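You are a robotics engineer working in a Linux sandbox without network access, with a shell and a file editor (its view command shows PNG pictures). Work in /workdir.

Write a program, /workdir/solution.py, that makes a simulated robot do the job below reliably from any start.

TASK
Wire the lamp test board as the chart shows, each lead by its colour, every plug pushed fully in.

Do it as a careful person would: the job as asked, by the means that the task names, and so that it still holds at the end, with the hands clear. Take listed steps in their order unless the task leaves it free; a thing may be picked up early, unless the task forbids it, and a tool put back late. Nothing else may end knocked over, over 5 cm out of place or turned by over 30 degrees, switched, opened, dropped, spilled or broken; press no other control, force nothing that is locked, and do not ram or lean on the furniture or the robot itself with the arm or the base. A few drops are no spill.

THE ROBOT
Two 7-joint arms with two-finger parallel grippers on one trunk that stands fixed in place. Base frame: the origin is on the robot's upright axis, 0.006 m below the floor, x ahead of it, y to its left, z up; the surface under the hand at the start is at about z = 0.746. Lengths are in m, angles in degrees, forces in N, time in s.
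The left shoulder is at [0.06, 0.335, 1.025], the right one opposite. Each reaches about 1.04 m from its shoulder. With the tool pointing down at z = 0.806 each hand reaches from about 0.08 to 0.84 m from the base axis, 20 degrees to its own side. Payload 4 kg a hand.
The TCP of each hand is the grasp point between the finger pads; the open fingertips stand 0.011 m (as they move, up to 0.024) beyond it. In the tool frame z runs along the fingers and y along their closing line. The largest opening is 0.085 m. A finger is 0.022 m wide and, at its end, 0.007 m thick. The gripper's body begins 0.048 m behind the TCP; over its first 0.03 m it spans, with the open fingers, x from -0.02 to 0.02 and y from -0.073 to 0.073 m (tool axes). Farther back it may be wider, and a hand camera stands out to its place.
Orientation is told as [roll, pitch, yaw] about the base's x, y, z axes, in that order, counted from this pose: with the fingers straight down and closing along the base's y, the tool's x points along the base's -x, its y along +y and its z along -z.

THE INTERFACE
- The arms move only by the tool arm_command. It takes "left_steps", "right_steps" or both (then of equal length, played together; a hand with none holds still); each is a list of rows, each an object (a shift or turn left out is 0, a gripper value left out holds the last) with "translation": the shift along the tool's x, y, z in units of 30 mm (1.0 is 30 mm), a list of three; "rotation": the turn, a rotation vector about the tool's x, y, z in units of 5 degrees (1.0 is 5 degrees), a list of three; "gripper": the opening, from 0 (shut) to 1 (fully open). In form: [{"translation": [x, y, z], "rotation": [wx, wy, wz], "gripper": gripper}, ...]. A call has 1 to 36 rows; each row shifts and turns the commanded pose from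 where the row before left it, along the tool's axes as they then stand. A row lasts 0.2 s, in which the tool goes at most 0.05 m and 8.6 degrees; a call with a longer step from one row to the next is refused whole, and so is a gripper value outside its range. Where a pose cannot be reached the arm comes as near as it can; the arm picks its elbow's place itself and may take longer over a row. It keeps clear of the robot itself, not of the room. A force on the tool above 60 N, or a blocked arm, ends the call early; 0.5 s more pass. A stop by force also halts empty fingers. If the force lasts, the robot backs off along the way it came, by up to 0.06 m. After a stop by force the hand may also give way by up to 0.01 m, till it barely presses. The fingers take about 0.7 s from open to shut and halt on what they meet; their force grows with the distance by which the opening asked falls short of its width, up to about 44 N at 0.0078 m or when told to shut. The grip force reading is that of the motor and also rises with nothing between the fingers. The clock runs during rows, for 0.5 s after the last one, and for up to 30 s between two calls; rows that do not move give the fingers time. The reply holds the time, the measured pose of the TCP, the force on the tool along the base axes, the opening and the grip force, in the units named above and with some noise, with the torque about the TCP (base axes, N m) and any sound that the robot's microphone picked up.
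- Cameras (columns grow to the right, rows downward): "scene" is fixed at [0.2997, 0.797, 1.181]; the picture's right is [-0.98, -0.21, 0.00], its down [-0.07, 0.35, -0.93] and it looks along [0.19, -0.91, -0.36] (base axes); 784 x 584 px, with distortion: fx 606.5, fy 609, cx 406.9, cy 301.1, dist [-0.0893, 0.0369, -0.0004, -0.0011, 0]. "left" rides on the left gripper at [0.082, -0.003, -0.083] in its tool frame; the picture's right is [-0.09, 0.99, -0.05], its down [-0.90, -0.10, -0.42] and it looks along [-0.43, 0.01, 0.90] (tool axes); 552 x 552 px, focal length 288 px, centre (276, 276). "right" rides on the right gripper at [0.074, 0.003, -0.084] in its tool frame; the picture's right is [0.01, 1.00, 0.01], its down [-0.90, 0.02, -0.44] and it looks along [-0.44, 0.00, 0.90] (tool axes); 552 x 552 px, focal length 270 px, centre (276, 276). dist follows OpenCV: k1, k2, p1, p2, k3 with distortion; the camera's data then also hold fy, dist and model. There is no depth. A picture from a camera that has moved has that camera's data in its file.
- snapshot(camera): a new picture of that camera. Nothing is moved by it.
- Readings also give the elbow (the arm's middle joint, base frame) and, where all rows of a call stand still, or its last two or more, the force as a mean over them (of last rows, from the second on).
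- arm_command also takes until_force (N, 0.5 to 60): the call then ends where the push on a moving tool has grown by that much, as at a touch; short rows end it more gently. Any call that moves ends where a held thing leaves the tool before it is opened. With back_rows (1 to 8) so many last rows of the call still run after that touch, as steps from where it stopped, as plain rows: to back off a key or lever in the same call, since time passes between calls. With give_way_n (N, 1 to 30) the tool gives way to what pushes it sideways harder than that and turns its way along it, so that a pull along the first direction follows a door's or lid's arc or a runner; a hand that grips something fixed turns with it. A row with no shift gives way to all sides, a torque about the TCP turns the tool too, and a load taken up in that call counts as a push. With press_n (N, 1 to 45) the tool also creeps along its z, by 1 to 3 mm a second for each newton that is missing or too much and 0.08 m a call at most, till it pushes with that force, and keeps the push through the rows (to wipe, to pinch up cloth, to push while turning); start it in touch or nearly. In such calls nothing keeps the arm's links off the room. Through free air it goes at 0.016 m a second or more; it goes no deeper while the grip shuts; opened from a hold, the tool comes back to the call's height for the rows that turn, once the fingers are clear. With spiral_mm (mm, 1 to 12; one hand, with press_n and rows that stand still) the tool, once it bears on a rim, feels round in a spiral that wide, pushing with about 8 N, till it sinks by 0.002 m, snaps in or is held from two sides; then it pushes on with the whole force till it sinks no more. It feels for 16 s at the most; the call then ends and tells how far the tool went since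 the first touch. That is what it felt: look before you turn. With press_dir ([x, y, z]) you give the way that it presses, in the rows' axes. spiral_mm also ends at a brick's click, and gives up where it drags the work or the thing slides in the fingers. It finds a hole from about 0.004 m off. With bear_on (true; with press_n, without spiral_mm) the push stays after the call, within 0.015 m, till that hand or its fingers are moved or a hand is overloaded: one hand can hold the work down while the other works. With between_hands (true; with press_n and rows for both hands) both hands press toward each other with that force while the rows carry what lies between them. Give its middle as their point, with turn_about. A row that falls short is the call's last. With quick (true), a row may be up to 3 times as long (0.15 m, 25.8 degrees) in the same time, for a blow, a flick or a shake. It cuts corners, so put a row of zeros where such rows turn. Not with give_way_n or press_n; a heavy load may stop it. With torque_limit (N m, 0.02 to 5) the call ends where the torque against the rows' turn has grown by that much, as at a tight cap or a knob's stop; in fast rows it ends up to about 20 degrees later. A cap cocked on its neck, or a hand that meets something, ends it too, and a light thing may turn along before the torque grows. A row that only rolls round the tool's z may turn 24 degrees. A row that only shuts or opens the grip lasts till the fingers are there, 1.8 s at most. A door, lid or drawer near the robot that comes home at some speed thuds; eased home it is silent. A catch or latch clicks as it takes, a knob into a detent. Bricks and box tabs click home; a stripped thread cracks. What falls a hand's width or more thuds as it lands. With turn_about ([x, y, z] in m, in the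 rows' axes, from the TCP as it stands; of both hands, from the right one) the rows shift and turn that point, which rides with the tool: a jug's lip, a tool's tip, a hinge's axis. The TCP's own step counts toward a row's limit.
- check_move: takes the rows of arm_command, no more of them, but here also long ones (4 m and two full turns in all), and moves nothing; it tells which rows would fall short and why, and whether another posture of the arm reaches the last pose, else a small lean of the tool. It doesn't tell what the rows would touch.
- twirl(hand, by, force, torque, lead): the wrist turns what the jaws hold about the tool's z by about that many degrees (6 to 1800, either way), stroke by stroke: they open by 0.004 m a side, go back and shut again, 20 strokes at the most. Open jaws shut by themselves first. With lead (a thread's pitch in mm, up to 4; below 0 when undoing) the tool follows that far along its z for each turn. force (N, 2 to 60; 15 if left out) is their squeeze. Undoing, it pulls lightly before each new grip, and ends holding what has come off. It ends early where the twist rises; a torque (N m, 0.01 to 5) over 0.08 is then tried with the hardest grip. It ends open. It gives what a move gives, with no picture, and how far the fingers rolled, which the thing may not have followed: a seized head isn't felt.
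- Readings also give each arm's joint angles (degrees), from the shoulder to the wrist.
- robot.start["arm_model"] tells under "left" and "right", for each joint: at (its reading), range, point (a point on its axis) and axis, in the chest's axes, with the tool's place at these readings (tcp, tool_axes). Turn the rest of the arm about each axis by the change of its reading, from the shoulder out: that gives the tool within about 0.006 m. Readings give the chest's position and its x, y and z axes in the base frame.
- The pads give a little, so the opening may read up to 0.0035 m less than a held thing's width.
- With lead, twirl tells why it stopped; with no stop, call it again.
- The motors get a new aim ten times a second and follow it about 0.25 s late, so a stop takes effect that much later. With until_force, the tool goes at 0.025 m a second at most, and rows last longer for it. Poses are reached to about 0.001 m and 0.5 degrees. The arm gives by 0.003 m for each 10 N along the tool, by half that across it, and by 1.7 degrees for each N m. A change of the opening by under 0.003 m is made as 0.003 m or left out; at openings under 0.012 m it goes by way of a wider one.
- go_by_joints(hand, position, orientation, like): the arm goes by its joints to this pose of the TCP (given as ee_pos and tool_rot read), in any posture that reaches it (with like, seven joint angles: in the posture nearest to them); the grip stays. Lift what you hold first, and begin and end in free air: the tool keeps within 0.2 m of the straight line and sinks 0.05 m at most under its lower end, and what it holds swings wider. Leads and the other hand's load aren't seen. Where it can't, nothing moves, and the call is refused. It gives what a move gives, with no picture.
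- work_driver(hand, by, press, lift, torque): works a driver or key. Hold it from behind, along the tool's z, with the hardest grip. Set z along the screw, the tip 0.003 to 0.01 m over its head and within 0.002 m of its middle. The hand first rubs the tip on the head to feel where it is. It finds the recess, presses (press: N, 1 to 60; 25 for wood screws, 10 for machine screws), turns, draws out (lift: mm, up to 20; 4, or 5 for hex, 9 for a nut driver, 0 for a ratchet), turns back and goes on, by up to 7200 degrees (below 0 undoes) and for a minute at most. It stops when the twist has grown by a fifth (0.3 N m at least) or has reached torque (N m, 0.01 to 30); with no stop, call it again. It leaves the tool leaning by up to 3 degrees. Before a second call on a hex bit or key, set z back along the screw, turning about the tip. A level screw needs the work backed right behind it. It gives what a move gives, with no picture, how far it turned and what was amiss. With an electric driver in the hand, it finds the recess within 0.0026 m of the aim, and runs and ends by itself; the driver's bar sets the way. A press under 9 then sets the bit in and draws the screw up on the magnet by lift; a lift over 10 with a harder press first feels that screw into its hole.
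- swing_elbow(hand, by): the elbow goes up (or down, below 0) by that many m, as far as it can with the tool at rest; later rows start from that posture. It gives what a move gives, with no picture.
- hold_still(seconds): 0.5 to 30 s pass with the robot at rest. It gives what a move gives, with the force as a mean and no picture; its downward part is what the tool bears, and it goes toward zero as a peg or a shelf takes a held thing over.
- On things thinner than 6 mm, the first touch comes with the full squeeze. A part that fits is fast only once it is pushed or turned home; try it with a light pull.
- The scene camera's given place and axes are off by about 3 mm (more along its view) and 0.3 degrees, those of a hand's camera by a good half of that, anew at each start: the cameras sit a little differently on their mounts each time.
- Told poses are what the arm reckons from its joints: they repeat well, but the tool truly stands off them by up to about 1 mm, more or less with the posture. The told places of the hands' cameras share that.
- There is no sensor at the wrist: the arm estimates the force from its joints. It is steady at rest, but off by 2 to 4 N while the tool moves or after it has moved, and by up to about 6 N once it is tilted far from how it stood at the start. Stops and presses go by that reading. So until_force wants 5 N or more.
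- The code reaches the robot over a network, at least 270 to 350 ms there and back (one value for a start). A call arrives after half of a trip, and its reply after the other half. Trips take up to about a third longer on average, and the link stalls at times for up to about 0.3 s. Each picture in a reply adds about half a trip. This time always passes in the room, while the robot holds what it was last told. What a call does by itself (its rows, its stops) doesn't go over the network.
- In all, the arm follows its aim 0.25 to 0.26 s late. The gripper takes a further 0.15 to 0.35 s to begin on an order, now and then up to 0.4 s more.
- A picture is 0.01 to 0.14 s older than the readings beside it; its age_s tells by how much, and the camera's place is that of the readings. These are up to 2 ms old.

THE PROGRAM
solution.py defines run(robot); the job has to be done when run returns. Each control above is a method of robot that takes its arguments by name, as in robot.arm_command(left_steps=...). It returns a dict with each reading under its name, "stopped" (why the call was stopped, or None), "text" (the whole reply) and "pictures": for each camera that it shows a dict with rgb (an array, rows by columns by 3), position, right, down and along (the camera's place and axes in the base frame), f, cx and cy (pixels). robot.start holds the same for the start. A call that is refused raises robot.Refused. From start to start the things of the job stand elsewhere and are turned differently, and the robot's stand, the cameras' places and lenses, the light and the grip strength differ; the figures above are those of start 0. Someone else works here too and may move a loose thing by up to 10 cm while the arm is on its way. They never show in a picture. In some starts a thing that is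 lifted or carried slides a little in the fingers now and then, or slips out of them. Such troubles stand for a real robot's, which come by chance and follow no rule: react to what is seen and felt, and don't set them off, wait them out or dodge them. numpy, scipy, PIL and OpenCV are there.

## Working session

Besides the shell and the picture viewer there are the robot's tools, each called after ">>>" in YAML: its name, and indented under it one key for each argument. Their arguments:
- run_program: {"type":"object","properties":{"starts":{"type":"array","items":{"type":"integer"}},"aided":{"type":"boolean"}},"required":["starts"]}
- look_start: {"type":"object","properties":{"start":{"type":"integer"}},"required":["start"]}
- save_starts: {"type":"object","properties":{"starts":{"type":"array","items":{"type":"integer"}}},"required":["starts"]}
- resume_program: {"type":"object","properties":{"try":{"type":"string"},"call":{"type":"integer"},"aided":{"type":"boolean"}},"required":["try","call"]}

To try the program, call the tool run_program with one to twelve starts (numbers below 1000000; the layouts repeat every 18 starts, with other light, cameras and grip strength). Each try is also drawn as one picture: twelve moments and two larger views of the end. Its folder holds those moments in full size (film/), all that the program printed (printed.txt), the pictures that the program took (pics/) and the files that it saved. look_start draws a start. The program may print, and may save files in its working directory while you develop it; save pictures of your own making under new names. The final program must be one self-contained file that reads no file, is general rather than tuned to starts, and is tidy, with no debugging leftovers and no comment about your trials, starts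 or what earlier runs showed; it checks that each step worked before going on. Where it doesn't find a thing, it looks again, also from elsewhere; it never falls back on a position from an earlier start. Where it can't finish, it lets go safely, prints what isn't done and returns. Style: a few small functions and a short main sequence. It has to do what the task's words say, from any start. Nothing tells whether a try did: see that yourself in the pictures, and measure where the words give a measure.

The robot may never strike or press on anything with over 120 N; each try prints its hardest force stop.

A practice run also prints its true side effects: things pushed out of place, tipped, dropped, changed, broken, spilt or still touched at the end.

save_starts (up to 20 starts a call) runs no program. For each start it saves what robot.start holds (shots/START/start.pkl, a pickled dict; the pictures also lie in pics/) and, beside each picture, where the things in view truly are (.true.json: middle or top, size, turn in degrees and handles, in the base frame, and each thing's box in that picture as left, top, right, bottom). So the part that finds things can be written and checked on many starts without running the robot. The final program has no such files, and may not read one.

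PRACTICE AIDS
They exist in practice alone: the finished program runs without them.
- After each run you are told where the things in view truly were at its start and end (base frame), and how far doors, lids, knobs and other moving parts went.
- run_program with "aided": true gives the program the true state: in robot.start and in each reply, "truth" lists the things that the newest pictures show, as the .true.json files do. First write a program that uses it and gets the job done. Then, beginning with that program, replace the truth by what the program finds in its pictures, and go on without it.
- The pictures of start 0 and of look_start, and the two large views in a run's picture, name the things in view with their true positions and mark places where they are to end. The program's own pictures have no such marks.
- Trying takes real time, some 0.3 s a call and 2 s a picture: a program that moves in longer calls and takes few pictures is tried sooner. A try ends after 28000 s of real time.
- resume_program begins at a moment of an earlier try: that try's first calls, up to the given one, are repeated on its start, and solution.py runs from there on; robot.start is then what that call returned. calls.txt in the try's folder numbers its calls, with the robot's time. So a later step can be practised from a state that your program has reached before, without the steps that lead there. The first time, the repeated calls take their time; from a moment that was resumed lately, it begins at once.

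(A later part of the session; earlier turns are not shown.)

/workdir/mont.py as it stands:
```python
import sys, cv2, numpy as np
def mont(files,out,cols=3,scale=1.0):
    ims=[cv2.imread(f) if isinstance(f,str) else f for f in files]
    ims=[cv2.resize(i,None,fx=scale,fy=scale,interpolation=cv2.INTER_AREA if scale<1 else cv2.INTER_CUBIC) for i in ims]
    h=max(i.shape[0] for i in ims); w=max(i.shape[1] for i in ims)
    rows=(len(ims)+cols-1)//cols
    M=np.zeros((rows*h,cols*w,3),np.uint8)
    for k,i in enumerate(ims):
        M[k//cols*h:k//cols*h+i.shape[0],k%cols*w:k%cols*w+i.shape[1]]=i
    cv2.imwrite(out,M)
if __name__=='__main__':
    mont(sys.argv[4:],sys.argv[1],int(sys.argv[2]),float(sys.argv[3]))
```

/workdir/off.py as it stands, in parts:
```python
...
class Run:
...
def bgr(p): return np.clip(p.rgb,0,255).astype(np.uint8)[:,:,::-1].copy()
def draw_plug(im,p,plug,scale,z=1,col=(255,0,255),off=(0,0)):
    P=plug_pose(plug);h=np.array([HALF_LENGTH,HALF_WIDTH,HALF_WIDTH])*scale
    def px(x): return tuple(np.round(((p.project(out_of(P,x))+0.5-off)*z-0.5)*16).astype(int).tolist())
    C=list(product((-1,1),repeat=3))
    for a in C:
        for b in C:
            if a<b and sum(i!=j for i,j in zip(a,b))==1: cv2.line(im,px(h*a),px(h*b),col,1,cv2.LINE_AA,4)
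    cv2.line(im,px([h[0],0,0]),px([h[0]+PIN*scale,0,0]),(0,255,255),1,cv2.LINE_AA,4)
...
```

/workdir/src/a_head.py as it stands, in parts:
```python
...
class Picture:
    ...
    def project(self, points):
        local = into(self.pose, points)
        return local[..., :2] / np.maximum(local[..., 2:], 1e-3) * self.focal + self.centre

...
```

```bash
cd /workdir && cat src/e_grasp.py src/f_insert.py src/g_main.py src/dev.py; cat m1.py; cat mkres.py; cat build.sh
```

```text
# ---------------------------------------------------------------- taking hold

def hits_board(pose, opening):
    """Whether the gripper would touch the board or the parts on top of it."""
    hull = [[a * half_x, b * (half_y + opening / 2), -back]
            for (back, half_x, half_y), a, b in product(GRIPPER_HULL, (-1, 1), (-1, 0, 1))]
    x, y, z = out_of(pose, hull).T
    inside = (x > -0.004) & (z < FACE_HEIGHT + 0.005) | (x > 0.012) & (z < 0.16)
    return (inside & (np.abs(y) < HALF_BOARD + 0.008)).any()


def fit_fingers(pose, half, things, target):
    """The best grasp at this pose, each finger keeping the gap with which it meets least on its way in."""
    local = into(pose, things)
    passed = (np.abs(local[:, 0]) < HALF_FINGER + 0.001) & (local[:, 2] < 0)
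    local, things = local[passed], things[passed]
    plugged_in = (things[:, 0] > -0.037) & (np.abs(things[:, 2] - SOCKET_HEIGHT) < 0.008)
    firm = np.where(plugged_in, 5, np.where(things[:, 2] > 0.018, 0.3, 1))
    gaps = np.array([[0.0015], [0.0025], [0.004], [0.006]])
    cost, chosen = 0, []
    for side in (1, -1):
        beyond = side * local[:, 1] - half - gaps
        trapped = (side * local[:, 1] >= 0) & (beyond < 0)
        landed = (beyond >= 0) * ramp(beyond, FINGER_END + 0.002, FINGER_END - 0.001)
        wedged = (beyond >= 0) & (beyond < FINGER_END - 0.4 * local[:, 2])
        costs = (trapped + firm * landed + np.where(plugged_in, 2, 0.04) * wedged).sum(1) / 20 + [1, 0.4, 0.1, 0]
        cost += costs.min()
        chosen.append(gaps[costs.argmin(), 0])
    pose, opening = pose @ frame([0, (chosen[0] - chosen[1]) / 2, 0]), 2 * half + sum(chosen)
    return Grasp(cost + 100 * hits_board(pose, opening), pose, opening, target)


def tip_height(lean, clearance):
    """The fingertips' height at which their lower corner keeps this clearance from the mat."""
    return clearance + HALF_FINGER * abs(np.sin(np.radians(lean)))


def plug_grasps(hand, sight, plug, scale):
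    """Ways to take a plug by its body. Fingers that are set askew turn it as they shut."""
    along, across, _ = into(frame(plug[:3], heading(plug[3])), sight.points).T
    width = np.interp(along, [-0.06, -0.03, -0.019, -0.017, 0.017, 0.018], [12, 7, 6.5, 9, 9, 0]) / 1000
    itself = sight.own & (np.abs(across) < width) & (sight.points[:, 2] < plug[2] + 0.02)
    pin = (along > 0.01) & (along < 0.03) & (np.abs(across) < 0.003) & (sight.points[:, 2] < plug[2] + 0.006)
    things = sight.points[~itself & ~pin & (np.hypot(along, across) < 0.07)]
    grasps = []
    for skew, back, lean, up in product((0, -10, 10, -22, 22, -35, 35), (0.004, 0.001, 0.008, 0.011),
                                        (16, 9, 26), (0, 0.004)):
        x, y, z = out_of(plug_pose(plug), [-back, 0, 0])
        lean = lean + np.clip(plug[4], -20, 15)
        pose = hand_pose([x, y, max(z - 0.006, tip_height(lean, 0.0008)) + up], lean, plug[3] + skew)
        turn = np.radians(abs(skew))
        half = scale * HALF_WIDTH * (1 / np.cos(turn) + 0.4 * abs(np.sin(np.radians(2 * plug[5]))))
        grasp = fit_fingers(pose, half + HALF_FINGER * np.tan(turn), things, plug)
        awkward = abs(skew) / 25 + 130 * abs(back - 0.004) + abs(lean - plug[4] - 16) / 30 + 300 * up
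        grasps.append(grasp._replace(cost=grasp.cost + awkward + 2 * hand.strain(pose) ** 2))
    return grasps


def cord_grasps(hand, sight, plug):
    """Ways to pinch the cord a little behind a plug."""
    pose = plug_pose(plug)
    stations = trace_cord(sight.points[sight.own], out_of(pose, [-HALF_LENGTH - BOOT, 0, 0]), -pose[:3, 0], 0.13)
    if not stations:
        return []
    squash = [1, 1, 0.5]
    line = np.array([out_of(pose, [-HALF_LENGTH - BOOT / 2, 0, 0])] + [place for place, _ in stations])
    itself = sight.own & (cKDTree(line * squash).query(sight.points * squash)[0] < 0.0058)
    grasps = []
    for (place, direction), skew, lean in product(stations[1:-2], (0, -15, 15), (2, 12)):
        yaw = wrapped(2 * yaw_of(direction)) / 2 + skew
        pinch = hand_pose([*place[:2], max(place[2] - 0.009, tip_height(lean, -0.0005))], lean, yaw)
        half = CORD_RADIUS + 0.001 + HALF_FINGER * np.tan(np.radians(abs(skew)))
        grasp = fit_fingers(pinch, half, sight.points[~itself], plug)
        awkward = abs(skew) / 40 + lean / 25 + 20 * np.linalg.norm(place - plug[:3])
        grasps.append(grasp._replace(cost=grasp.cost + awkward + 2 * hand.strain(pinch) ** 2))
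    return grasps


def easiest(hand, grasps, limit):
    """The cheapest grasp under the limit that the arm reaches, or None."""
    for grasp in sorted(grasps, key=lambda grasp: grasp.cost)[:24:3]:
        log("  grasp", round(grasp.cost, 2), (grasp.pose[:3, 3] * 1000).round(1), "yaw", round(yaw_of(grasp.pose[:3, 1]) - 90), "open", round(grasp.opening * 1000, 1))
        if grasp.cost > limit:
            break
        if hand.reaches(backed(grasp.pose, 0.06), grasp.pose):
            return grasp
    return None


def shut_on(hand, grasp):
    """Lowers the open fingers into the grasp, shuts them and tells their opening."""
    hand.move(backed(grasp.pose, 0.012), step=0.01, until_force=15)
    if not hand.move(grasp.pose, step=0.003, until_force=8) and hand.pose()[2, 3] > grasp.pose[2, 3] + 0.0055:
        raise Trouble("the fingers came down on something")
    return hand.grip(0)


def take_plug(hand, sight, grasp, colour, scale):
    """Takes the plug after a last look at it; tells its pose in the fingers."""
    hand.travel(backed(grasp.pose, 0.055), opening=grasp.opening)
    picture = hand.look()
    before = np.median([plug_scorer([p], colour, scale)(grasp.target[None]) for p in sight.pictures])
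    quality, plug = climb(plug_scorer([picture], colour, scale), grasp.target, [0.001, 0.001, 0, 2, 0, 0], rounds=5)
    drift = into(plug_pose(grasp.target), plug[:3])
    log("  last look", round(before, 2), round(quality, 2), (drift * 1000).round(1)); note("grasp", picture.index, colour, tuple(grasp))
    if quality < 0.45 * before or abs(drift[1]) > 0.003:
        raise Trouble(f"the {colour} plug is no longer where it was seen")
    width = shut_on(hand, grasp._replace(pose=grasp.pose @ frame([0, drift[1] / 2, 0])))
    if not 0.009 < width < 0.0138:
        raise Trouble(f"the fingers did not shut on the {colour} plug alone")
    x, _, z = into(hand.pose(), grasp.target[:3])
    lying = frame(out_of(hand.pose(), [x, 0, z]), heading(yaw_of(hand.pose()[:3, 1]) - 90, plug[4]))
    return np.linalg.inv(hand.pose()) @ lying


def let_go(hand, opening=0.022):
    hand.grip(max(opening, hand.read("gripper_width") + 0.008))
    hand.move(backed(hand.pose(), 0.06), step=0.015)


def set_down(hand):
    """Lowers what the fingers may hold and leaves it there."""
    if hand.read("grip_force") > 10 and hand.read("gripper_width") > 0.002:
        x, _, z = hand.pose()[:3, 3]
        away = shifted(hand.pose(), [min(-0.07 - x, 0) if z > 0.02 else 0, 0, 0])
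        hand.move(away, shifted(away, [0, 0, min(0.008 - z, 0)]), step=0.01, until_force=12)
    if hand.pose()[2, 3] < 0.06:
        let_go(hand)


def roomy_shift(sight, grasp, anchor):
    """The shift and turn that bring the grasp's plug to the most room; anchor is its mate's place."""
    plug = grasp.target
    along, across, _ = into(plug_pose(plug), sight.points).T
    itself = sight.own & (np.abs(across) < 0.009) & (along < 0.02)
    others = cKDTree(np.vstack([sight.points[~itself, :2], [[1, 1]]]))
    pivot = frame(grasp.pose[:3, 3])
    turn = pivot @ frame(turn=heading(np.clip(-wrapped(plug[3]) / 2, -50, 50))) @ np.linalg.inv(pivot)

    def merit(shift):
        body = out_of(shift @ plug_pose(plug), np.outer([-0.02, -0.01, 0, 0.01], [1, 0, 0]))
        room = min(others.query(body[:, :2])[0].min(), 0.03)
        x, y = body[2, :2]
        stretch = 0 if anchor is None else max(abs(y - anchor[1]) - 0.085, 0)
        return room - max(x + 0.045, 0) - max(-0.15 - x, 0) / 2 - stretch - 0.1 * np.hypot(x - plug[0], y - plug[1])

    return max((shifted(turn, [x, y, 0]) for x in (-0.06, -0.03, -0.015, 0, 0.03) for y in np.arange(-0.08, 0.081, 0.01)
                if np.hypot(x, y) > 0.025), key=merit)


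def move_aside(hand, sight, grasp, anchor):
    """Pinches the lead and lays its plug down where there is more room."""
    hand.travel(backed(grasp.pose, 0.055), opening=grasp.opening)
    note("grasp", hand.look().index, "cord", tuple(grasp))
    if shut_on(hand, grasp) < 0.001:
        raise Trouble("the fingers missed the cord")
    start = hand.pose()
    goal = roomy_shift(sight, grasp, anchor) @ start
    log("  aside", (start[:3, 3] * 1000).round(), (goal[:3, 3] * 1000).round())
    hand.move(*(shifted(pose, [0, 0, 0.018]) for pose in (start, goal)), shifted(goal, [0, 0, 0.003]),
              step=0.01, until_force=10)
    let_go(hand, 0.015)


# ---------------------------------------------------------------- plugging in

def before_socket(socket, hold, gap, scale):
    """The hand's pose that holds the plug in line with the socket, its pin's tip this gap short of the face."""
    return frame(socket - [gap + scale * (HALF_LENGTH + PIN), 0, 0]) @ np.linalg.inv(hold)


def haul(hand, *poses):
    """Carries the plug through the poses, and stops if its lead catches."""
    arrived = hand.move(*poses, step=0.02, until_force=12)
    if hand.read("gripper_width") < 0.008:
        raise Trouble("the plug slipped out of the fingers")
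    if not arrived and hand.reply["stopped"]:
        raise Trouble("the lead is caught")


def carry(hand, socket, hold, landing, scale):
    """Brings the plug before its socket. Given a landing, the hanging mate is laid down at that y on the way."""
    ready = before_socket(socket, hold, 0.02, scale)
    if landing is None:
        haul(hand, backed(hand.pose(), 0.03), risen(hand.pose(), 0.075), risen(ready, 0.075), ready)
        return
    aloft = frame([-0.07, landing, HANGING], ready[:3, :3])
    haul(hand, backed(hand.pose(), 0.03), risen(hand.pose(), HANGING))
    hand.move(aloft, step=0.012)
    hand.move(shifted(aloft, [0, 0, -0.15]), risen(ready, 0.075), ready, step=0.012)


def push(hand, way, relief=(0, 0)):
    """Shifts the commanded pose toward the board, and tells whether a snap was heard."""
    goal = shifted(np.linalg.inv(hand.board) @ hand.aim @ frame([0, 0, FINGERTIP]), [way, *relief])
    rows, hand.aim = hand.rows([goal], 0.002)
    hand.command(rows + [{}, {}])
    return "snap" in hand.reply["text"] or "click" in hand.reply["text"]


def pin_depth(hand, hold, scale):
    return out_of(hand.pose() @ hold, [scale * (HALF_LENGTH + PIN), 0, 0])[0]


def find_hole(hand, socket, hold, scale):
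    """Sets the pin into the socket, trying a little to each side where it meets the rim."""
    for y, z in [(0, 0), (0, 1), (0, -1), (1, 0), (-1, 0)]:
        start = before_socket(socket + 0.003 * np.array([0, y, z]), hold, 0.004, scale)
        hand.go(start, step=0.006)
        snapped = push(hand, 0.013)
        log("  probe", y, z, round(pin_depth(hand, hold, scale) * 1000, 1), hand.force().round(1))
        if snapped or pin_depth(hand, hold, scale) > 0.0035:
            return snapped
        hand.move(start, step=0.004)
    raise Trouble("the pin did not find its socket")


def press_home(hand):
    """Pushes harder step by step, giving way sideways, till the plug snaps in."""
    for _ in range(14):
        force = hand.force()
        if -force[0] > FIRMEST:
            break
        if push(hand, 0.004, np.clip(force[1:] * 0.00015, -0.001, 0.001)):
            return True
    return False


def ease_off(hand):
    """Takes the push off the fingers without drawing them back."""
    hand.move(hand.pose(), step=0.005)


def plug_in(hand, colour, socket, hold, scale):
    hold = held_plug(hand, colour, hold, scale)
    home = find_hole(hand, socket, hold, scale) or press_home(hand)
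    log("  HOME" if home else "  NOT HOME", colour, round(pin_depth(hand, hold, scale) * 1000, 1), hand.force().round(1))
    ease_off(hand)
    let_go(hand)
    note("after", hand.look().index, colour)
    return home


# ---------------------------------------------------------------- the job

class Bench:
    """The hands, the chart and the sockets that are done."""

    def __init__(self, robot):
        self.hands = [Hand(robot, name) for name in ("left", "right")]
        self.scale, self.chart, self.done = 1.0, (), set()
        self.setbacks = dict.fromkeys(COLOURS, 0)

    @property
    def sockets(self):
        return socket_places(self.scale)

    def open_sockets(self, colour):
        return [i for i, name in enumerate(self.chart) if name == colour and i not in self.done]

    def hand_for(self, *spots):
        """The hand that is better placed for these spots (x, y, yaw); the other one makes room."""
        def effort(hand):
            poses = [hand_pose([x, y, 0.02], 15, yaw) for x, y, yaw in spots]
            return sum(hand.strain(pose) ** 2 - hand.side * (hand.board @ pose)[1, 3] for pose in poses)

        hand, other = sorted(self.hands, key=effort)
        other.park()
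        return hand


def get_bearings(bench):
    for hand in bench.hands:
        hand.unwind()
    board, scale = find_board(bench.hands)
    scales = []
    for hand in bench.hands:
        hand.board = board
    for hand, other in (bench.hands, bench.hands[::-1]):
        other.park()
        scales.append(calibrate(hand, scale))
    bench.scale = np.mean(scales)
    _STATE["scale"] = bench.scale
    bench.chart = read_chart(bench.hand_for((-0.05, 0, 0)))


def survey(bench, colours):
    """Maps these leads from above, and from other places if a plug is missing."""
    leads = {}
    for x, stops in [(-0.11, (0.39, 0.13, -0.13, -0.39)), (-0.03, (-0.48, -0.24, 0, 0.24, 0.48))]:
        pictures = []
        for y in stops:
            hand = bench.hand_for((x, y, 0))
            hand.travel(hand_pose([x, y, 0.24], 0), opening=FULL_OPENING)
            pictures.append(hand.look())
        leads.update(map_leads(pictures, colours, bench.scale))
        if len(leads) == len(colours):
            break
    return leads


def landings(bench, leads, colour, wired):
    """Rates the ways to begin a lead: (cost, first socket, side on which the mate lands, its y)."""
    row = bench.sockets[:, 1]
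    taken = row[[name in wired for name in bench.chart]]
    strip = (MAT[..., 0] > -0.085) & (MAT[..., 0] < 0)
    loose = np.concatenate([[1]] + [MAT[lead.cells & strip, 1] for name, lead in leads.items()
                                    if name != colour and name not in wired])
    ways = []
    for (first, second), side, way in product(permutations(bench.open_sockets(colour)), (1, -1), (0.05, 0.065, 0.08)):
        y = row[first] + side * way
        crowded = ramp(np.abs(taken - y), 0.065, 0.02).sum() + ramp(np.abs(loose - y).min(), 0.05, 0.015)
        twisted = side * (row[second] - row[first]) < 0
        ways.append((1.5 * crowded + 0.8 * twisted + 5 * abs(way - 0.065), first, side, y))
    return sorted(ways)


def next_colour(bench, leads):
    """The lead that begins the order with the least dragging, covering and crowding."""
    under = {(a, b): a != b and lies_on(leads[b], leads[a]) for a, b in product(leads, repeat=2)}

    def cost(colour, wired):
        left, right = bench.sockets[bench.open_sockets(colour), 1]
        others = [name for name in leads if name != colour and name not in wired]
        covered = sum(ramp(abs(y - (left + right) / 2) - (left - right) / 2, 0.03, 0.01) * ramp(x, -0.21, -0.17)
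                      for name in others for x, y, *_ in leads[name].plugs)
        return landings(bench, leads, colour, wired)[0][0] + covered + 3 * sum(under[colour, name] for name in others)

    @lru_cache(None)
    def rest(wired):
        return min((cost(name, wired) + rest(wired | {name}) for name in leads if name not in wired), default=0)

    wired = frozenset(bench.chart[i] for i in bench.done)
    return min(leads, key=lambda name: cost(name, wired) + rest(wired | {name}) + bench.setbacks[name] // 3 * 3)


def seat_plug(bench, colour, near, choose):
    """Puts one loose plug of the colour into its socket, or else makes it easier to take.

    near is where such plugs were last seen; choose tells for a plug among them its cost, its socket and
    its mate's landing. Returns where to look next.
    """
    middle = np.mean(near, axis=0)
    hand = bench.hand_for((*middle[:2], np.clip(middle[3], -70, 70)),
                          (-0.02, bench.sockets[choose(near[0], near)[1], 1], 0))
    sight = scan(hand, colour, middle, bench.scale)
    note("scan", sight.pictures[0].index, colour, middle, sight.plugs)
    if not sight.plugs:
        raise Trouble(f"no loose {colour} plug is seen")
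    grasps = [grasp._replace(cost=grasp.cost + min(choose(plug, sight.plugs)[0], 2)) for plug in sight.plugs
              for grasp in plug_grasps(hand, sight, plug, bench.scale) if grasp.cost < 3.5]
    grasp = easiest(hand, grasps, 6)
    if not grasp:
        pinch = easiest(hand, [grasp for plug in sight.plugs for grasp in cord_grasps(hand, sight, plug)], 20)
        if not pinch:
            raise Trouble(f"the {colour} lead can't be taken")
        mates = [plug for plug in sight.plugs if plug is not pinch.target]
        mates += [bench.sockets[i] for i in bench.done if bench.chart[i] == colour]
        move_aside(hand, sight, pinch, mates[-1] if mates else None)
        return sight.plugs
    _, socket, landing = choose(grasp.target, sight.plugs)
    log("TAKE", colour, hand.name, "socket", socket, "landing", landing)
    hold = take_plug(hand, sight, grasp, colour, bench.scale)
    carry(hand, bench.sockets[socket], hold, landing, bench.scale)
    plug_in(hand, colour, bench.sockets[socket], hold, bench.scale)
    bench.done.add(socket)
    return []


def find_mate(bench, colour):
    """The loose plug of a lead whose other plug is in."""
    y = next(bench.sockets[i, 1] for i in bench.done if bench.chart[i] == colour)
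    for x, aside in [(-0.05, 0), (-0.09, 0.1), (-0.09, -0.1)]:
        hand = bench.hand_for((x, y + aside, 0))
        hand.travel(hand_pose([x, y + aside, 0.2], 0), opening=FULL_OPENING)
        lead = map_leads([hand.look()], [colour], bench.scale).get(colour)
        plugs = [plug for plug in lead.plugs if np.hypot(plug[0], plug[1] - y) > 0.02] if lead else []
        if plugs:
            return plugs[:1]
    return [np.array([-0.05, y, 0, 0, 0, 0])]


def wire_lead(bench, colour, leads):
    def first(plug, plugs):
        ways = landings(bench, leads, colour, {bench.chart[i] for i in bench.done})
        side = sum(into(plug_pose(plug), other[:3])[1] for other in plugs)
        cost, socket, _, landing = next(way for way in ways if way[2] * side >= 0)
        return cost - ways[0][0], socket, landing

    def second(plug, plugs):
        return 0, bench.open_sockets(colour)[0], None

    near = leads[colour].plugs if colour in leads else []
    for _ in range(8):
        left = len(bench.open_sockets(colour))
        if not left:
            return
        near = seat_plug(bench, colour, near or find_mate(bench, colour), first if left == 2 else second)
    raise Trouble(f"the {colour} plug did not come free")


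def wire_board(bench):
    for _ in range(14):
        begun = [name for name in COLOURS if len(bench.open_sockets(name)) == 1 and bench.setbacks[name] < 3]
        loose = [name for name in COLOURS if len(bench.open_sockets(name)) == 2]
        leads = {} if begun or not loose else survey(bench, loose)
        if not begun and not leads:
            return
        colour = begun[0] if begun else next_colour(bench, leads)
        log("LEAD", colour)
        try:
            wire_lead(bench, colour, leads)
        except Trouble as trouble:
            log("TROUBLE", trouble); print(trouble)
            bench.setbacks[colour] += 1
            for hand in bench.hands:
                set_down(hand)


def run(robot):
    bench = Bench(robot)
    get_bearings(bench)
    wire_board(bench)
    for y in (0.15, -0.15):
        hand = bench.hand_for((-0.1, y, 0)); hand.travel(hand_pose([-0.06, y, 0.16], 0), opening=FULL_OPENING); note("final", hand.look().index, "")
    for hand in bench.hands:
        hand.park()
    print("done", len(bench.done))
import pickle as _pk, time as _tm
np.set_printoptions(suppress=True, linewidth=200, precision=4)
_LOG = open("log.txt", "w"); _PICS = []; _STATE = {}
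def log(*a):
    print(f"[p{len(_PICS)}]", *a, file=_LOG, flush=True)
_look = Hand.look
def _dev_look(self):
    p = _look(self)
    _PICS.append(dict(hand=self.name, pose=p.pose, told=p.told, tip=self.pose(), board=self.board, mount=self.mount_error, width=float(self.read("gripper_width"))))
    p.index = len(_PICS) - 1
    _pk.dump((_PICS, _STATE), open("meta.pkl", "wb"))
    return p
Hand.look = _dev_look
_cmd = Hand.command
def _dev_cmd(self, rows, **o):
    _cmd(self, rows, **o)
    r = self.reply
    extra = [x for x in r["text"].split("\n") if not x.startswith(("left", "right", "chest", "time"))]
    log("   cmd", r["time_s"], self.name[0], len(rows), o or "", (self.pose()[:3, 3] * 1000).round(1), self.read("tool_rot"), "F", (self.read("ft_force") @ self.board[:3, :3]).round(0), "w", self.read("gripper_width"), "q", self.read("joint angles").round().astype(int), [e[:110] for e in extra] or "")
Hand.command = _dev_cmd
def note(*a):
    _STATE.setdefault("notes", []).append(a)
    _pk.dump((_PICS, _STATE), open("meta.pkl", "wb"))
def run(robot):
    b=restored(robot); L,R=b.hands
    y=b.sockets[13,1]
    P=hand_pose([0.005,y+0.055,0.086],0,25,-45)
    print(L.move(shifted(backed(P,0.08),[0,0,0.04]),opening=0))
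    print(L.move(P,step=0.015))
    aim=P[:3,3].copy(); f0=L.force()
    for i in range(22):
        f=L.force()-f0; pf=-R.force()[0]
        want=np.array([min(max(pf-2,0),0.75*f[2]),0,40])
        shift=(f-want)*0.0005; shift*=min(1,0.012/np.linalg.norm(shift))
        d=aim+shift-L.pose()[:3,3]
        d[2]=max(d[2],-np.sqrt(max(0.035**2-d[0]**2-d[1]**2,0)))
        shift=L.pose()[:3,3]+d-aim; aim+=shift
        ax=L.board[:3,:3].T@L.aim[:3,:3]; ar=R.board[:3,:3].T@R.aim[:3,:3]
        rs=np.array([0.003*(f[2]>15),0,0])
        L.command([{"translation":(shift@ax/0.03/2).tolist()}]*2+[{}],right_steps=[{"translation":(rs@ar/0.03/2).tolist()}]*2+[{}])
        R.reply=L.reply
        print(i,'d',(d*1000).round(),'L',(L.pose()[:3,3]*1000).round(1),(L.force()-f0).round(),'R',(R.pose()[0,3]*1000).round(1),R.force().round(),L.reply['stopped'] or '', 'snap' in L.reply['text'] or '')
        if L.reply['stopped'] or R.pose()[0,3]>-0.008 or R.force()[0]<-50: break
    ease_off(R); ease_off(L); let_go(R); R.look()
    L.move(shifted(L.pose(),[0,0,0.06]),step=0.01)
"""mkres.py run picture_index main.py : builds solution.py for resume_program"""
import sys,pickle,subprocess,numpy as np
meta,state=pickle.load(open(f'runs/{sys.argv[1]}/meta.pkl','rb'))
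k=int(sys.argv[2])
H={m['hand']:(m['board'].tolist(),m['mount'].tolist()) for m in meta[:k+1]}
done=[n[3] for n in state.get('notes',[]) if n[0]=='seated' and n[1]<=k]
subprocess.run('sh build.sh',shell=True)
open('solution.py','a').write(f'''
def restored(robot):
    bench=Bench(robot); H={H}
    for h in bench.hands: h.board,h.mount_error=map(np.array,H[h.name])
    bench.scale=_STATE["scale"]={float(state['scale'])}; bench.done=set({[int(d) for d in done]})
    bench.chart=tuple("green green red yellow white red yellow white blue purple blue purple orange orange".split())
    return bench
'''+open(sys.argv[3]).read())
cd /workdir && cat src/[a-z]_*.py src/dev.py > solution.py && python3 -c "import ast;ast.parse(open('solution.py').read())" && wc -l solution.py
```

```bash
cd /workdir && cat off.py vs.py; ls runs runs/009_start22 | head -60; cat kin.py
```

```text
import pickle, glob, json, sys, cv2, numpy as np
from mont import mont
import u
np.set_printoptions(suppress=True, linewidth=200, precision=4)
_STATE={}
for f in sorted(glob.glob('/workdir/src/[a-z]_*.py')): exec(compile(open(f).read(),f,'exec'))
def log(*a): print(*a)
def note(*a): pass
class Run:
    def __init__(s,d):
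        s.d=d if d.startswith('runs') else 'runs/'+d
        s.meta,s.state=pickle.load(open(s.d+'/meta.pkl','rb'))
        s.files=sorted([f for f in glob.glob(s.d+'/pics/*.png') if 'scene' not in f and '/000_' not in f],key=lambda f:int(f.split('/')[-1].split('_')[0]))
        s.scale=s.state.get('scale',1)
    def __len__(s): return len(s.meta)
    def __getitem__(s,i):
        p=Picture(u.load(s.files[i])); p.pose=s.meta[i]['pose']; p.meta=s.meta[i]; p.index=i; return p
def bgr(p): return np.clip(p.rgb,0,255).astype(np.uint8)[:,:,::-1].copy()
def draw_plug(im,p,plug,scale,z=1,col=(255,0,255),off=(0,0)):
    P=plug_pose(plug);h=np.array([HALF_LENGTH,HALF_WIDTH,HALF_WIDTH])*scale
    def px(x): return tuple(np.round(((p.project(out_of(P,x))+0.5-off)*z-0.5)*16).astype(int).tolist())
    C=list(product((-1,1),repeat=3))
    for a in C:
        for b in C:
            if a<b and sum(i!=j for i,j in zip(a,b))==1: cv2.line(im,px(h*a),px(h*b),col,1,cv2.LINE_AA,4)
    cv2.line(im,px([h[0],0,0]),px([h[0]+PIN*scale,0,0]),(0,255,255),1,cv2.LINE_AA,4)
PAL=np.array([[0,0,255],[0,140,255],[0,255,255],[0,200,0],[255,100,0],[255,0,160],[255,255,255],[40,40,40]],np.uint8)
"""vs.py run [first last]: top views of the scans with the fitted plugs"""
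from off import *
ims=[]
for d in sys.argv[1].split(','):
  r=Run(d); lo,hi=(int(sys.argv[2]),int(sys.argv[3])) if len(sys.argv)>2 else (0,9999)
  for n in r.state['notes']:
    if n[0] in('scan','final') and lo<=n[1]<=hi:
        p=r[n[1]+(n[0]=='scan')];im=bgr(p)
        if n[0]=='scan':
            for q in n[4]: draw_plug(im,p,q,r.scale)
        im=im[:360,76:476].copy()
        cv2.putText(im,f'{n[1]} {n[2]}',(2,14),0,0.5,(0,255,255));ims.append(im)
mont(ims,'v/a.png',5,1)
runs:
002_start0
003_start0
005_start0
006_start0
007_start1
007_start10
007_start14
007_start17
007_start4
007_start5
008_start19
008_start22
008_start23
008_start27
008_start32
008_start35
009_start22
009_start27
010_start22
011_start22
012_start22
013_start22
014_start22

runs/009_start22:
calls.txt
film
film.png
log.txt
meta.pkl
pics
printed.txt
solution.py
import pickle, numpy as np
from scipy.spatial.transform import Rotation as Rot
from scipy.optimize import least_squares
M=pickle.load(open('/workdir/shots/0/start.pkl','rb'))['arm_model']
R0=np.diag([-1.,1,-1])
def rot(r,p,y): return Rot.from_euler('xyz',[r,p,y],degrees=True).as_matrix()@R0
def fk(h,q):
    m=M[h];p=np.array(m['tcp']);R=np.array(m['tool_axes']).T;e=np.array(m['point'][3])
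    for i in range(6,-1,-1):
        Q=Rot.from_rotvec(np.radians(q[i]-m['at'][i])*np.array(m['axis'][i])).as_matrix();c=np.array(m['point'][i])
        p=c+Q@(p-c);R=Q@R
        if i<3:e=c+Q@(e-c)
    return p+[0,0,1.025],R,e+[0,0,1.025]
def ik(h,p,R,q0):
    def f(q):
        a,B,_=fk(h,q);return np.r_[(a-p)*1000,Rot.from_matrix(B@R.T).as_rotvec()*300,(q-q0)*0.01]
    return least_squares(f,np.array(q0,float)).x
if __name__=='__main__':
    for h,s in(('left',1),('right',-1)):
        for p,r in(([0.48,0.22,1.02],(0,-20,0)),([0.45,0.17,1.0],(0,-30,5)),([0.56,0.1,0.8],(0,-25,0)),([0.45,0.3,0.77],(0,-25,-40)),([0.4,0.34,0.77],(0,-20,10))):
            q=ik(h,np.array(p)*[1,s,1],rot(r[0],r[1],r[2]*s),[-35,40,-80,110,60,55,100]);print(h,p,r,q.round(),fk(h,q)[2].round(2))
```

View /workdir/start0/pics/000_scene.png

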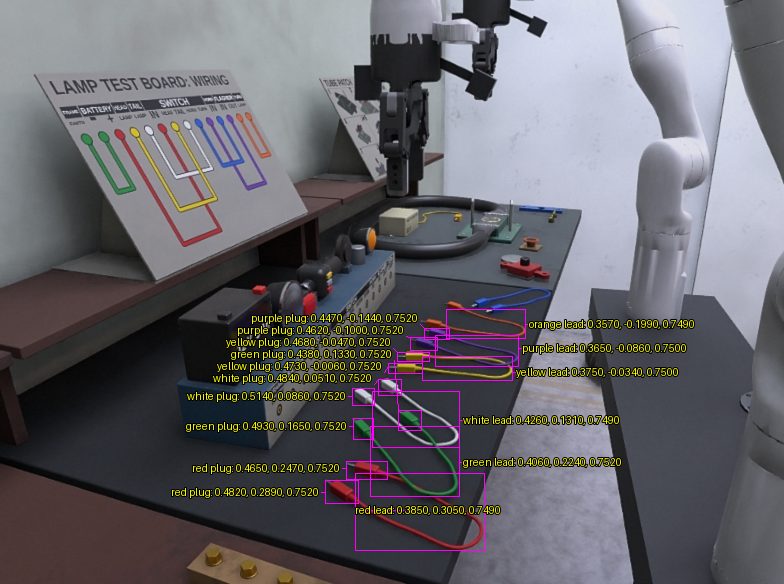

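```bash
cd /workdir && cat > h1.py <<'E'
from off import *
ims=[]
for d in ('009_start27','009_start22'):
    r=Run(d)
    for n in r.state['notes']:
        if n[0]=='held':
            p=r[n[1]]; im=bgr(p)
            c=p.project(n[4][:3]).astype(int)
            off=np.array([c[0]-60,c[1]-80]); cr=im[off[1]:off[1]+140,off[0]:off[0]+120]
            cr=cv2.resize(cr,None,fx=2.5,fy=2.5,interpolation=cv2.INTER_CUBIC)
            #draw_plug(cr,p,n[4],r.scale,2.5,off=off)
            cv2.putText(cr,f'{d[-2:]} {n[1]} {n[2]}',(2,14),0,0.5,(0,255,255));ims.append(cr)
print(len(ims))
mont(ims[:20],'v/a.png',5,1)
E
python3 h1.py; grep -E "held|probe|HOME|TAKE" runs/009_start27/log.txt | head -90
```

```text
32
[p22] TAKE orange right socket 12 landing -0.2852087052919862
[p24]   held 1.16 [ -51.5 -219.1   39.5    0.     0.3    0. ] d [-4.8 -0.2  3.7  0.   0.2  0. ]
[p24]   probe 0 0 -5.6 [-27.3  -2.8   8.9]
[p24]   probe 0 1 -5.5 [-26.1  -1.1   5.4]
[p31] TAKE orange right socket 13 landing -0.19524665170871097
[p33]   held 1.1 [ -50.8 -260.8   38.9    0.     1.     0. ] d [-3.6  0.3  3.2  0.   0.9  0. ]
[p33]   probe 0 0 -4.1 [-22.2   0.4   7.1]
[p33]   probe 0 1 -2.9 [-21.7   0.3   8.1]
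[p33]   probe 0 -1 -4.3 [-22.6  -0.4   7.9]
[p33]   probe 1 0 -4.4 [-25.   -0.5   8.1]
[p33]   probe -1 0 -4.3 [-25.1   0.9   7.1]
[p40] TAKE orange right socket 12 landing -0.2852087052919862
[p42]   held 1.17 [ -51.  -220.7   36.7    0.     1.6    0. ] d [-3.7  0.1  1.8  0.   1.6  0. ]
[p42]   probe 0 0 -3.8 [-21.3  -1.5   5.4]
[p42]   probe 0 1 -3.0 [-22.2  -2.9   7.8]
[p42]   probe 0 -1 -3.9 [-22.   -2.9   7. ]
[p42]   probe 1 0 -3.8 [-21.7  -3.    6.3]
[p42]   probe -1 0 -3.8 [-22.5  -3.    6.4]
[p49] TAKE green left socket 1 landing 0.2852087052919862
[p51]   held 1.15 [-47.5 219.4  33.8   0.    2.2   0. ] d [ 0.2 -0.7 -0.   0.   2.2  0. ]
[p51]   probe 0 0 -0.4 [-21.2  -0.2   4. ]
[p51]   probe 0 1 6.2 [-9.7  0.1  1.3]
[p51]   HOME green 14.0 [-31.3  -1.1   3.7]
[p56] TAKE green left socket 0 landing None
[p58]   held 1.04 [-47.1 259.1  35.9   0.    3.4   0. ] d [-0.4 -0.6 -0.   0.   3.3  0. ]
[p58]   probe 0 0 0.5 [-21.6  -0.9   6.5]
[p58]   probe 0 1 6.5 [-8.5 -1.4  2. ]
[p58]   NOT HOME green 62.1 [-7.4  1.7 -2. ]
[p66] TAKE yellow left socket 6 landing 0.08501897320836238
[p68]   held 1.18 [-52.7  19.5  40.8   0.   -1.3   0. ] d [-6.6 -0.7  5.3  0.  -1.4  0. ]
[p68]   probe 0 0 9.8 [-3.6  0.6 -0.1]
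[p68]   NOT HOME yellow 60.9 [-14.2   1.2   0.6]
[p73] TAKE yellow left socket 3 landing None
[p75]   held 1.2 [-52.5 139.   39.3   0.   -0.3   0. ] d [-6.3 -0.9  3.6  0.  -0.6  0. ]
[p75]   probe 0 0 9.4 [-2.9 -0.  -0.6]
[p75]   NOT HOME yellow 65.9 [-3.6  1.9 -0.7]
[p83] TAKE purple right socket 11 landing -0.11517075887526143
[p85]   held 1.19 [ -46.  -180.9   35.5    0.     3.1    0. ] d [0.5 0.  0.  0.  3.  0. ]
[p85]   probe 0 0 9.2 [-1.6  0.  -1.3]
[p85]   NOT HOME purple 61.9 [-6.6  0.5 -0.7]
[p90] TAKE purple right socket 9 landing None
[p92]   held 1.3 [ -47.9 -100.3   35.2    0.     2.1    0. ] d [-1.1 -0.  -0.   0.   2.2  0. ]
[p92]   probe 0 0 8.5 [-1.3 -0.1  0.7]
[p92]   NOT HOME purple 64.4 [-1.6  0.4 -0.1]
[p100] TAKE blue right socket 10 landing -0.060132812458536675
[p102]   held 1.26 [ -49.8 -140.2   36.8    0.     1.3    0. ] d [-3.9  0.4  1.7  0.   1.2  0. ]
[p102]   probe 0 0 8.7 [ 0.   0.5 -1. ]
[p102]   NOT HOME blue 62.1 [-7.5 -0.9  1.2]
[p107] TAKE blue left socket 8 landing None
[p109]   held 1.23 [-50.5 -60.2  37.    0.    1.    0. ] d [-3.3 -0.7  1.5  0.   0.9  0. ]
[p109]   probe 0 0 9.0 [-3.3  0.2  1.3]
[p109]   NOT HOME blue 64.4 [-2.3  1.3  2.7]
[p121] TAKE white left socket 7 landing 0.05998102679163762
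[p123]   held 0.83 [-46.7 -19.8  34.2   0.    0.7   0. ] d [ 0.2 -1.  -0.   0.   0.7  0. ]
[p123]   probe 0 0 8.7 [-2.6 -0.   1.2]
[p123]   NOT HOME white 64.8 [-1.5  0.2  1.4]
[p128] TAKE white left socket 4 landing None
[p130]   held 0.87 [-46.3 100.   35.    0.    0.9   0. ] d [-0.  -0.7 -0.2  0.   0.7  0. ]
[p130]   probe 0 0 8.5 [-3.9 -0.4  2.3]
[p130]   NOT HOME white 64.4 [-0.3  2.1  1. ]
[p138] TAKE red left socket 2 landing 0.10017075887526143
[p140]   held 1.21 [-48.6 178.   37.3   0.    0.6   0. ] d [-2.2 -0.6  1.2  0.   0.5  0. ]
[p140]   probe 0 0 9.3 [-2.8  1.3 -1.3]
[p140]   NOT HOME red 66.0 [-3.2 -1.7  1. ]
[p145] TAKE red left socket 5 landing None
[p147]   held 1.31 [-48.4  59.3  34.6   0.    0.1   0. ] d [-1.5 -0.9  0.   0.   0.   0. ]
[p147]   probe 0 0 8.5 [-2.5  1.4  2.8]
[p147]   NOT HOME red 63.8 [-3.   1.2  1.3]
[p155] TAKE orange right socket 12 landing -0.2852087052919862
[p157]   held 1.08 [ -46.8 -220.4   37.     0.     1.     0. ] d [-1.6  0.1  1.3  0.   0.9  0. ]
[p157]   probe 0 0 9.3 [-1.3  0.7  0.2]
[p157]   NOT HOME orange 63.2 [-5.2 -0.6  1.4]
[p162] TAKE orange right socket 13 landing None
[p164]   held 1.16 [ -49.8 -260.8   38.     0.     0.4    0. ] d [-3.6  0.3  2.1  0.   0.4  0. ]
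[p164]   probe 0 0 9.7 [-1.8 -0.2 -0.8]
[p164]   NOT HOME orange 63.4 [-5.9  0.3  0.3]
```

View /workdir/v/a.png

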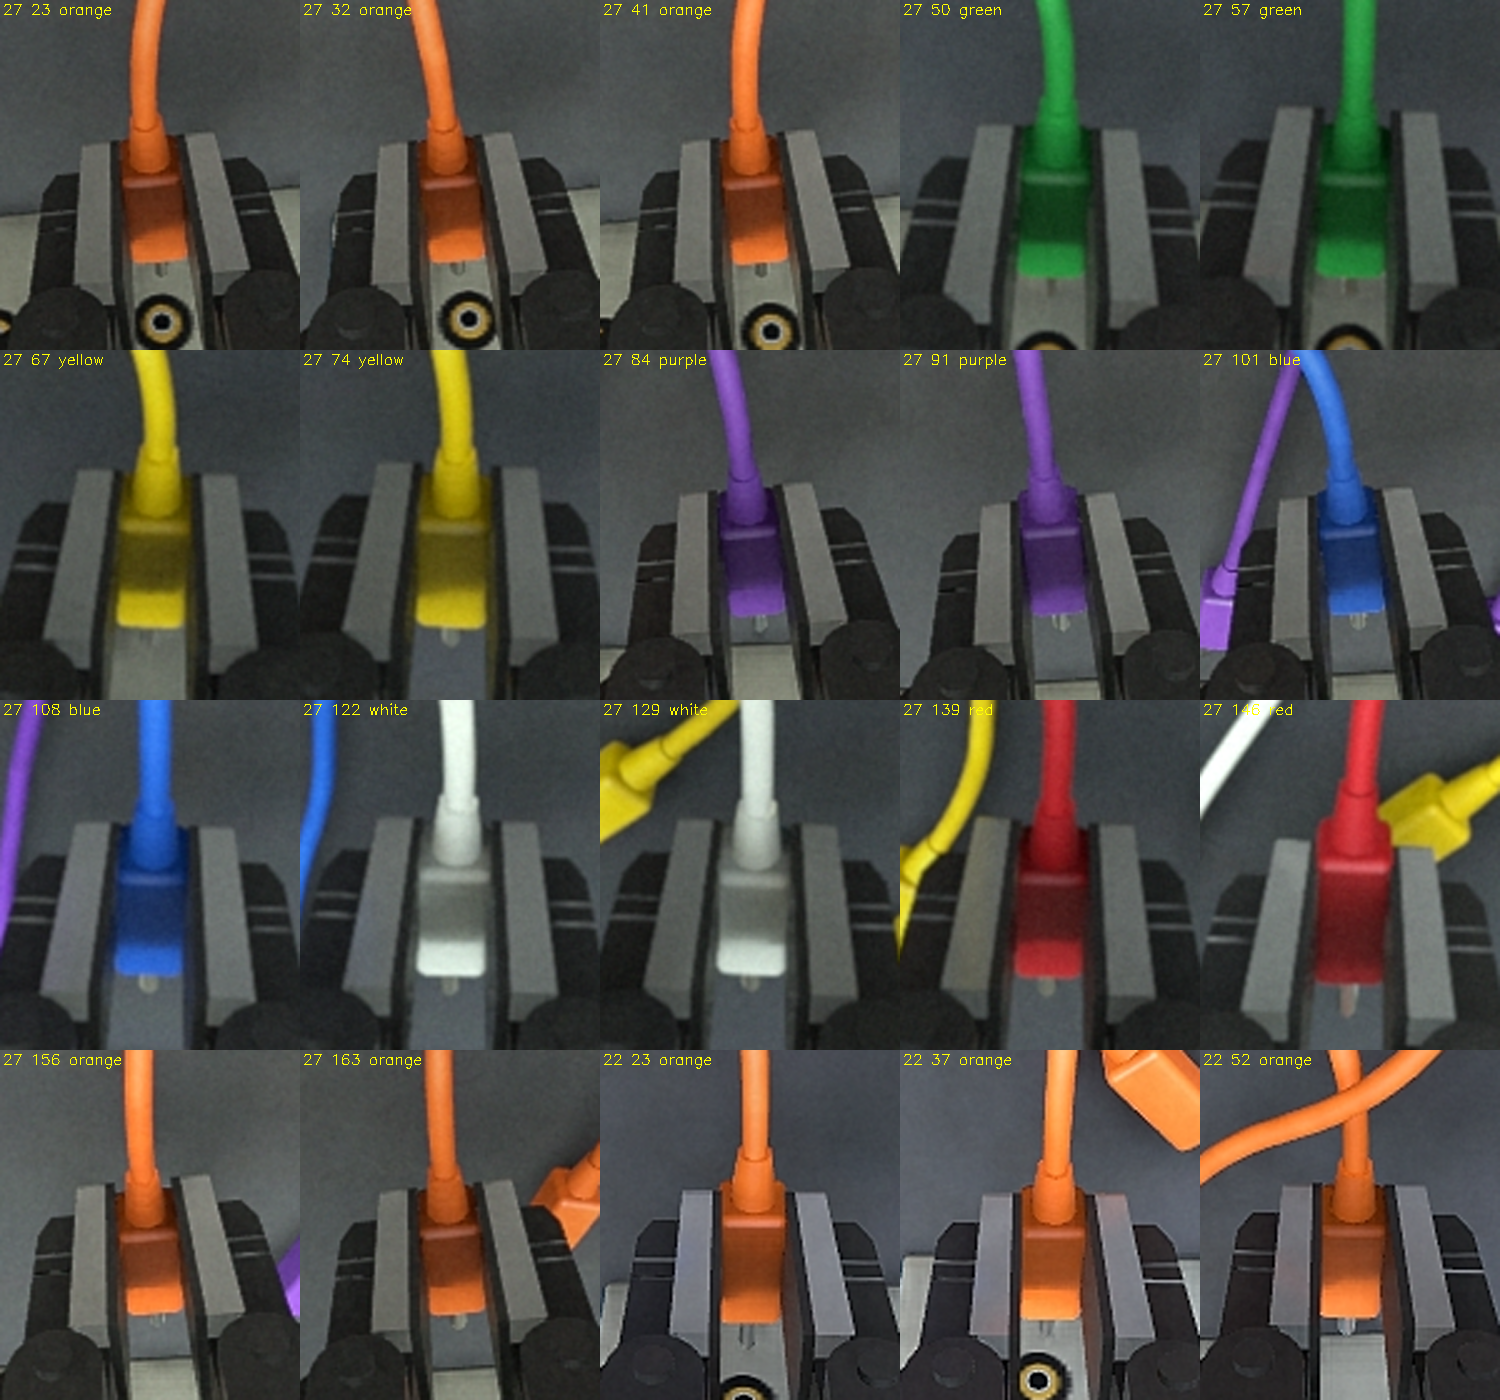

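```bash
cd /workdir && grep -l spiral runs/*/solution.py; grep -n spiral runs/*/solution.py | head; grep -n -i spiral runs/*/printed.txt | cut -c1-400 | head -20; sed -n '/p49\] TAKE/,/p56\] TAKE/p' runs/009_start27/log.txt | cut -c1-190
```

```text
[p49] TAKE green left socket 1 landing 0.2852087052919862
[p49]    cmd 392.1 l 7  [-129.1  158.7   56.2] [ -0.1 -15.7 -13.4] F [-2.  1.  2.] w 0.0237 q [-124  -50 -109  120  103  -51   72] 
[p50]   last look 1.06 1.24 [ 0.1 -0.   0. ]
[p50]    cmd 395.3 l 5 {'until_force': 15} [-117.3  156.8   15. ] [ -0.1 -15.7 -13.5] F [-3.  2.  1.] w 0.0237 q [-127  -55 -114  119   95  -50   76] 
[p50]    cmd 397.1 l 4 {'until_force': 8} [-113.7  157.4    6. ] [  0.  -15.9 -13.4] F [-5. -0.  7.] w 0.0237 q [-128  -56 -115  119   94  -49   77] 
[p50]    cmd 398.8 l 1  [-113.1  158.4    6. ] [  0.1 -16.  -13.3] F [-4.  1.  6.] w 0.0112 q [-128  -56 -115  119   93  -49   77] 
[p50]    cmd 413.8 l 19 {'until_force': 12} [-114.7  157.5  357.8] [  0.  -15.9 -13.4] F [-2.  1. -1.] w 0.0112 q [-112  -32  -84   84  138  -85   38] 
[p50]    cmd 417.0 l 12  [-71.3 284.5 359. ] [  0.3 -16.2  -7. ] F [-5. -1. -1.] w 0.0112 q [-138  -34  -93   77  134  -88   45] 
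[p50]    cmd 424.0 l 30  [-51.4 220.1  32.6] [  0.3 -16.2  -6.9] F [ 0. -0.  1.] w 0.0112 q [-137  -56 -114  108  102  -52   66] 
[p51]   held 1.15 [-47.5 219.4  33.8   0.    2.2   0. ] d [ 0.2 -0.7 -0.   0.   2.2  0. ]
[p51]    cmd 426.3 l 3  [-34.6 221.3  33.5] [  0.4 -14.1  -7. ] F [-3.  0.  0.] w 0.0112 q [-139  -58 -114  102  107  -55   60] 
[p51]    cmd 428.9 l 9  [-31.  220.6  34. ] [  0.3 -13.1  -6.9] F [-21.  -0.   4.] w 0.0112 q [-139  -58 -114  100  108  -57   58] 
[p51]   probe 0 0 -0.4 [-21.2  -0.2   4. ]
[p51]    cmd 430.8 l 4  [-34.6 221.1  34.1] [  0.2 -13.8  -7. ] F [-3.  1. -1.] w 0.0112 q [-139  -58 -114  101  107  -56   60] 
[p51]    cmd 431.9 l 1  [-34.3 220.8  38.1] [  0.2 -13.9  -6.9] F [-2.  2. -1.] w 0.0112 q [-139  -58 -114  101  108  -56   59] 
[p51]    cmd 434.6 l 9  [-24.4 220.2  37.7] [  0.1 -13.6  -7. ] F [-10.   0.   1.] w 0.0112 q [-140  -58 -114   99  108  -57   58] 
[p51]   probe 0 1 6.2 [-9.7  0.1  1.3]
[p51]    cmd 436.4 l 5  [-23.6 220.4  37.8] [  0.1 -13.3  -6.9] F [-15.   0.   3.] w 0.0112 q [-140  -59 -114   98  109  -57   57] 
[p51]    cmd 438.2 l 5  [-22.9 220.4  38. ] [  0.1 -12.8  -6.9] F [-21.   0.   4.] w 0.0112 q [-140  -59 -114   97  109  -58   56] 
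[p51]    cmd 440.1 l 5  [-21.9 220.2  37.9] [  0.  -12.7  -6.8] F [-27.  -1.   6.] w 0.0112 q [-140  -59 -114   97  109  -58   56] 
[p51]    cmd 442.0 l 5  [-21.8 220.2  37.9] [  0.  -12.6  -6.8] F [-35.  -0.   6.] w 0.0112 q [-140  -59 -114   97  109  -58   56] 
[p51]    cmd 443.9 l 5  [-16.6 220.7  37.3] [  0.  -12.4  -6.9] F [-31.  -1.   4.] w 0.0112 q [-140  -60 -114   96  110  -59   55] ['heard: snap']
[p51]   HOME green 14.0 [-31.3  -1.1   3.7]
[p51]    cmd 445.4 l 3  [-16.7 220.8  37.2] [  0.1 -12.6  -6.9] F [-3.  1.  0.] w 0.0112 q [-140  -60 -114   96  110  -59   55] 
[p51]    cmd 446.8 l 1  [-16.6 220.8  37.4] [  0.  -12.6  -6.9] F [-3.  1.  0.] w 0.022 q [-140  -60 -114   96  110  -59   55] 
[p51]    cmd 448.7 l 5  [-29.6 220.4  96.5] [  0.  -12.6  -7. ] F [-3.  0.  0.] w 0.022 q [-138  -54 -109   96  116  -63   52] 
[p52]    cmd 451.1 l 3  [-50.5 221.2 199.9] [ 0.2 -0.1 -7. ] F [-1. -0.  1.] w 0.0848 q [-142  -50 -105   75  132  -88   38] 
[p53] lead green
[p53]   plug 1.08 [-147.1  293.3    6.    68.     0.     0. ]
[p53]   plug 0.93 [  1.  220.5   6.    0.9   0.    0. ]
[p53]    cmd 454.2 l 5  [-198.2  217.8   99.4] [ -0.2 -10.1  15.4] F [-2. -0.  0.] w 0.0848 q [-120  -47  -95  123  119  -57   41] 
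[p54]    cmd 456.4 l 4  [-117.4  293.6  190.1] [-0.1  0.2 -6.8] F [-2. -0. -1.] w 0.0848 q [-144  -45 -104   89  136  -81   51] 
[p55]    cmd 458.8 l 4  [-196.5  367.6   99.8] [ -0.1 -10.2 -28.9] F [-3. -1. -0.] w 0.0848 q [-162  -37 -117  115  126  -56  103] 
[p56]   plug 1.05 [-146.3  292.1    8.2   67.4   -3.3   -6.5]
[p56]   grasp 0.0 [-147.8  288.4    3.2] yaw 67 open 24.7
[p56] TAKE green left socket 0 landing None
```

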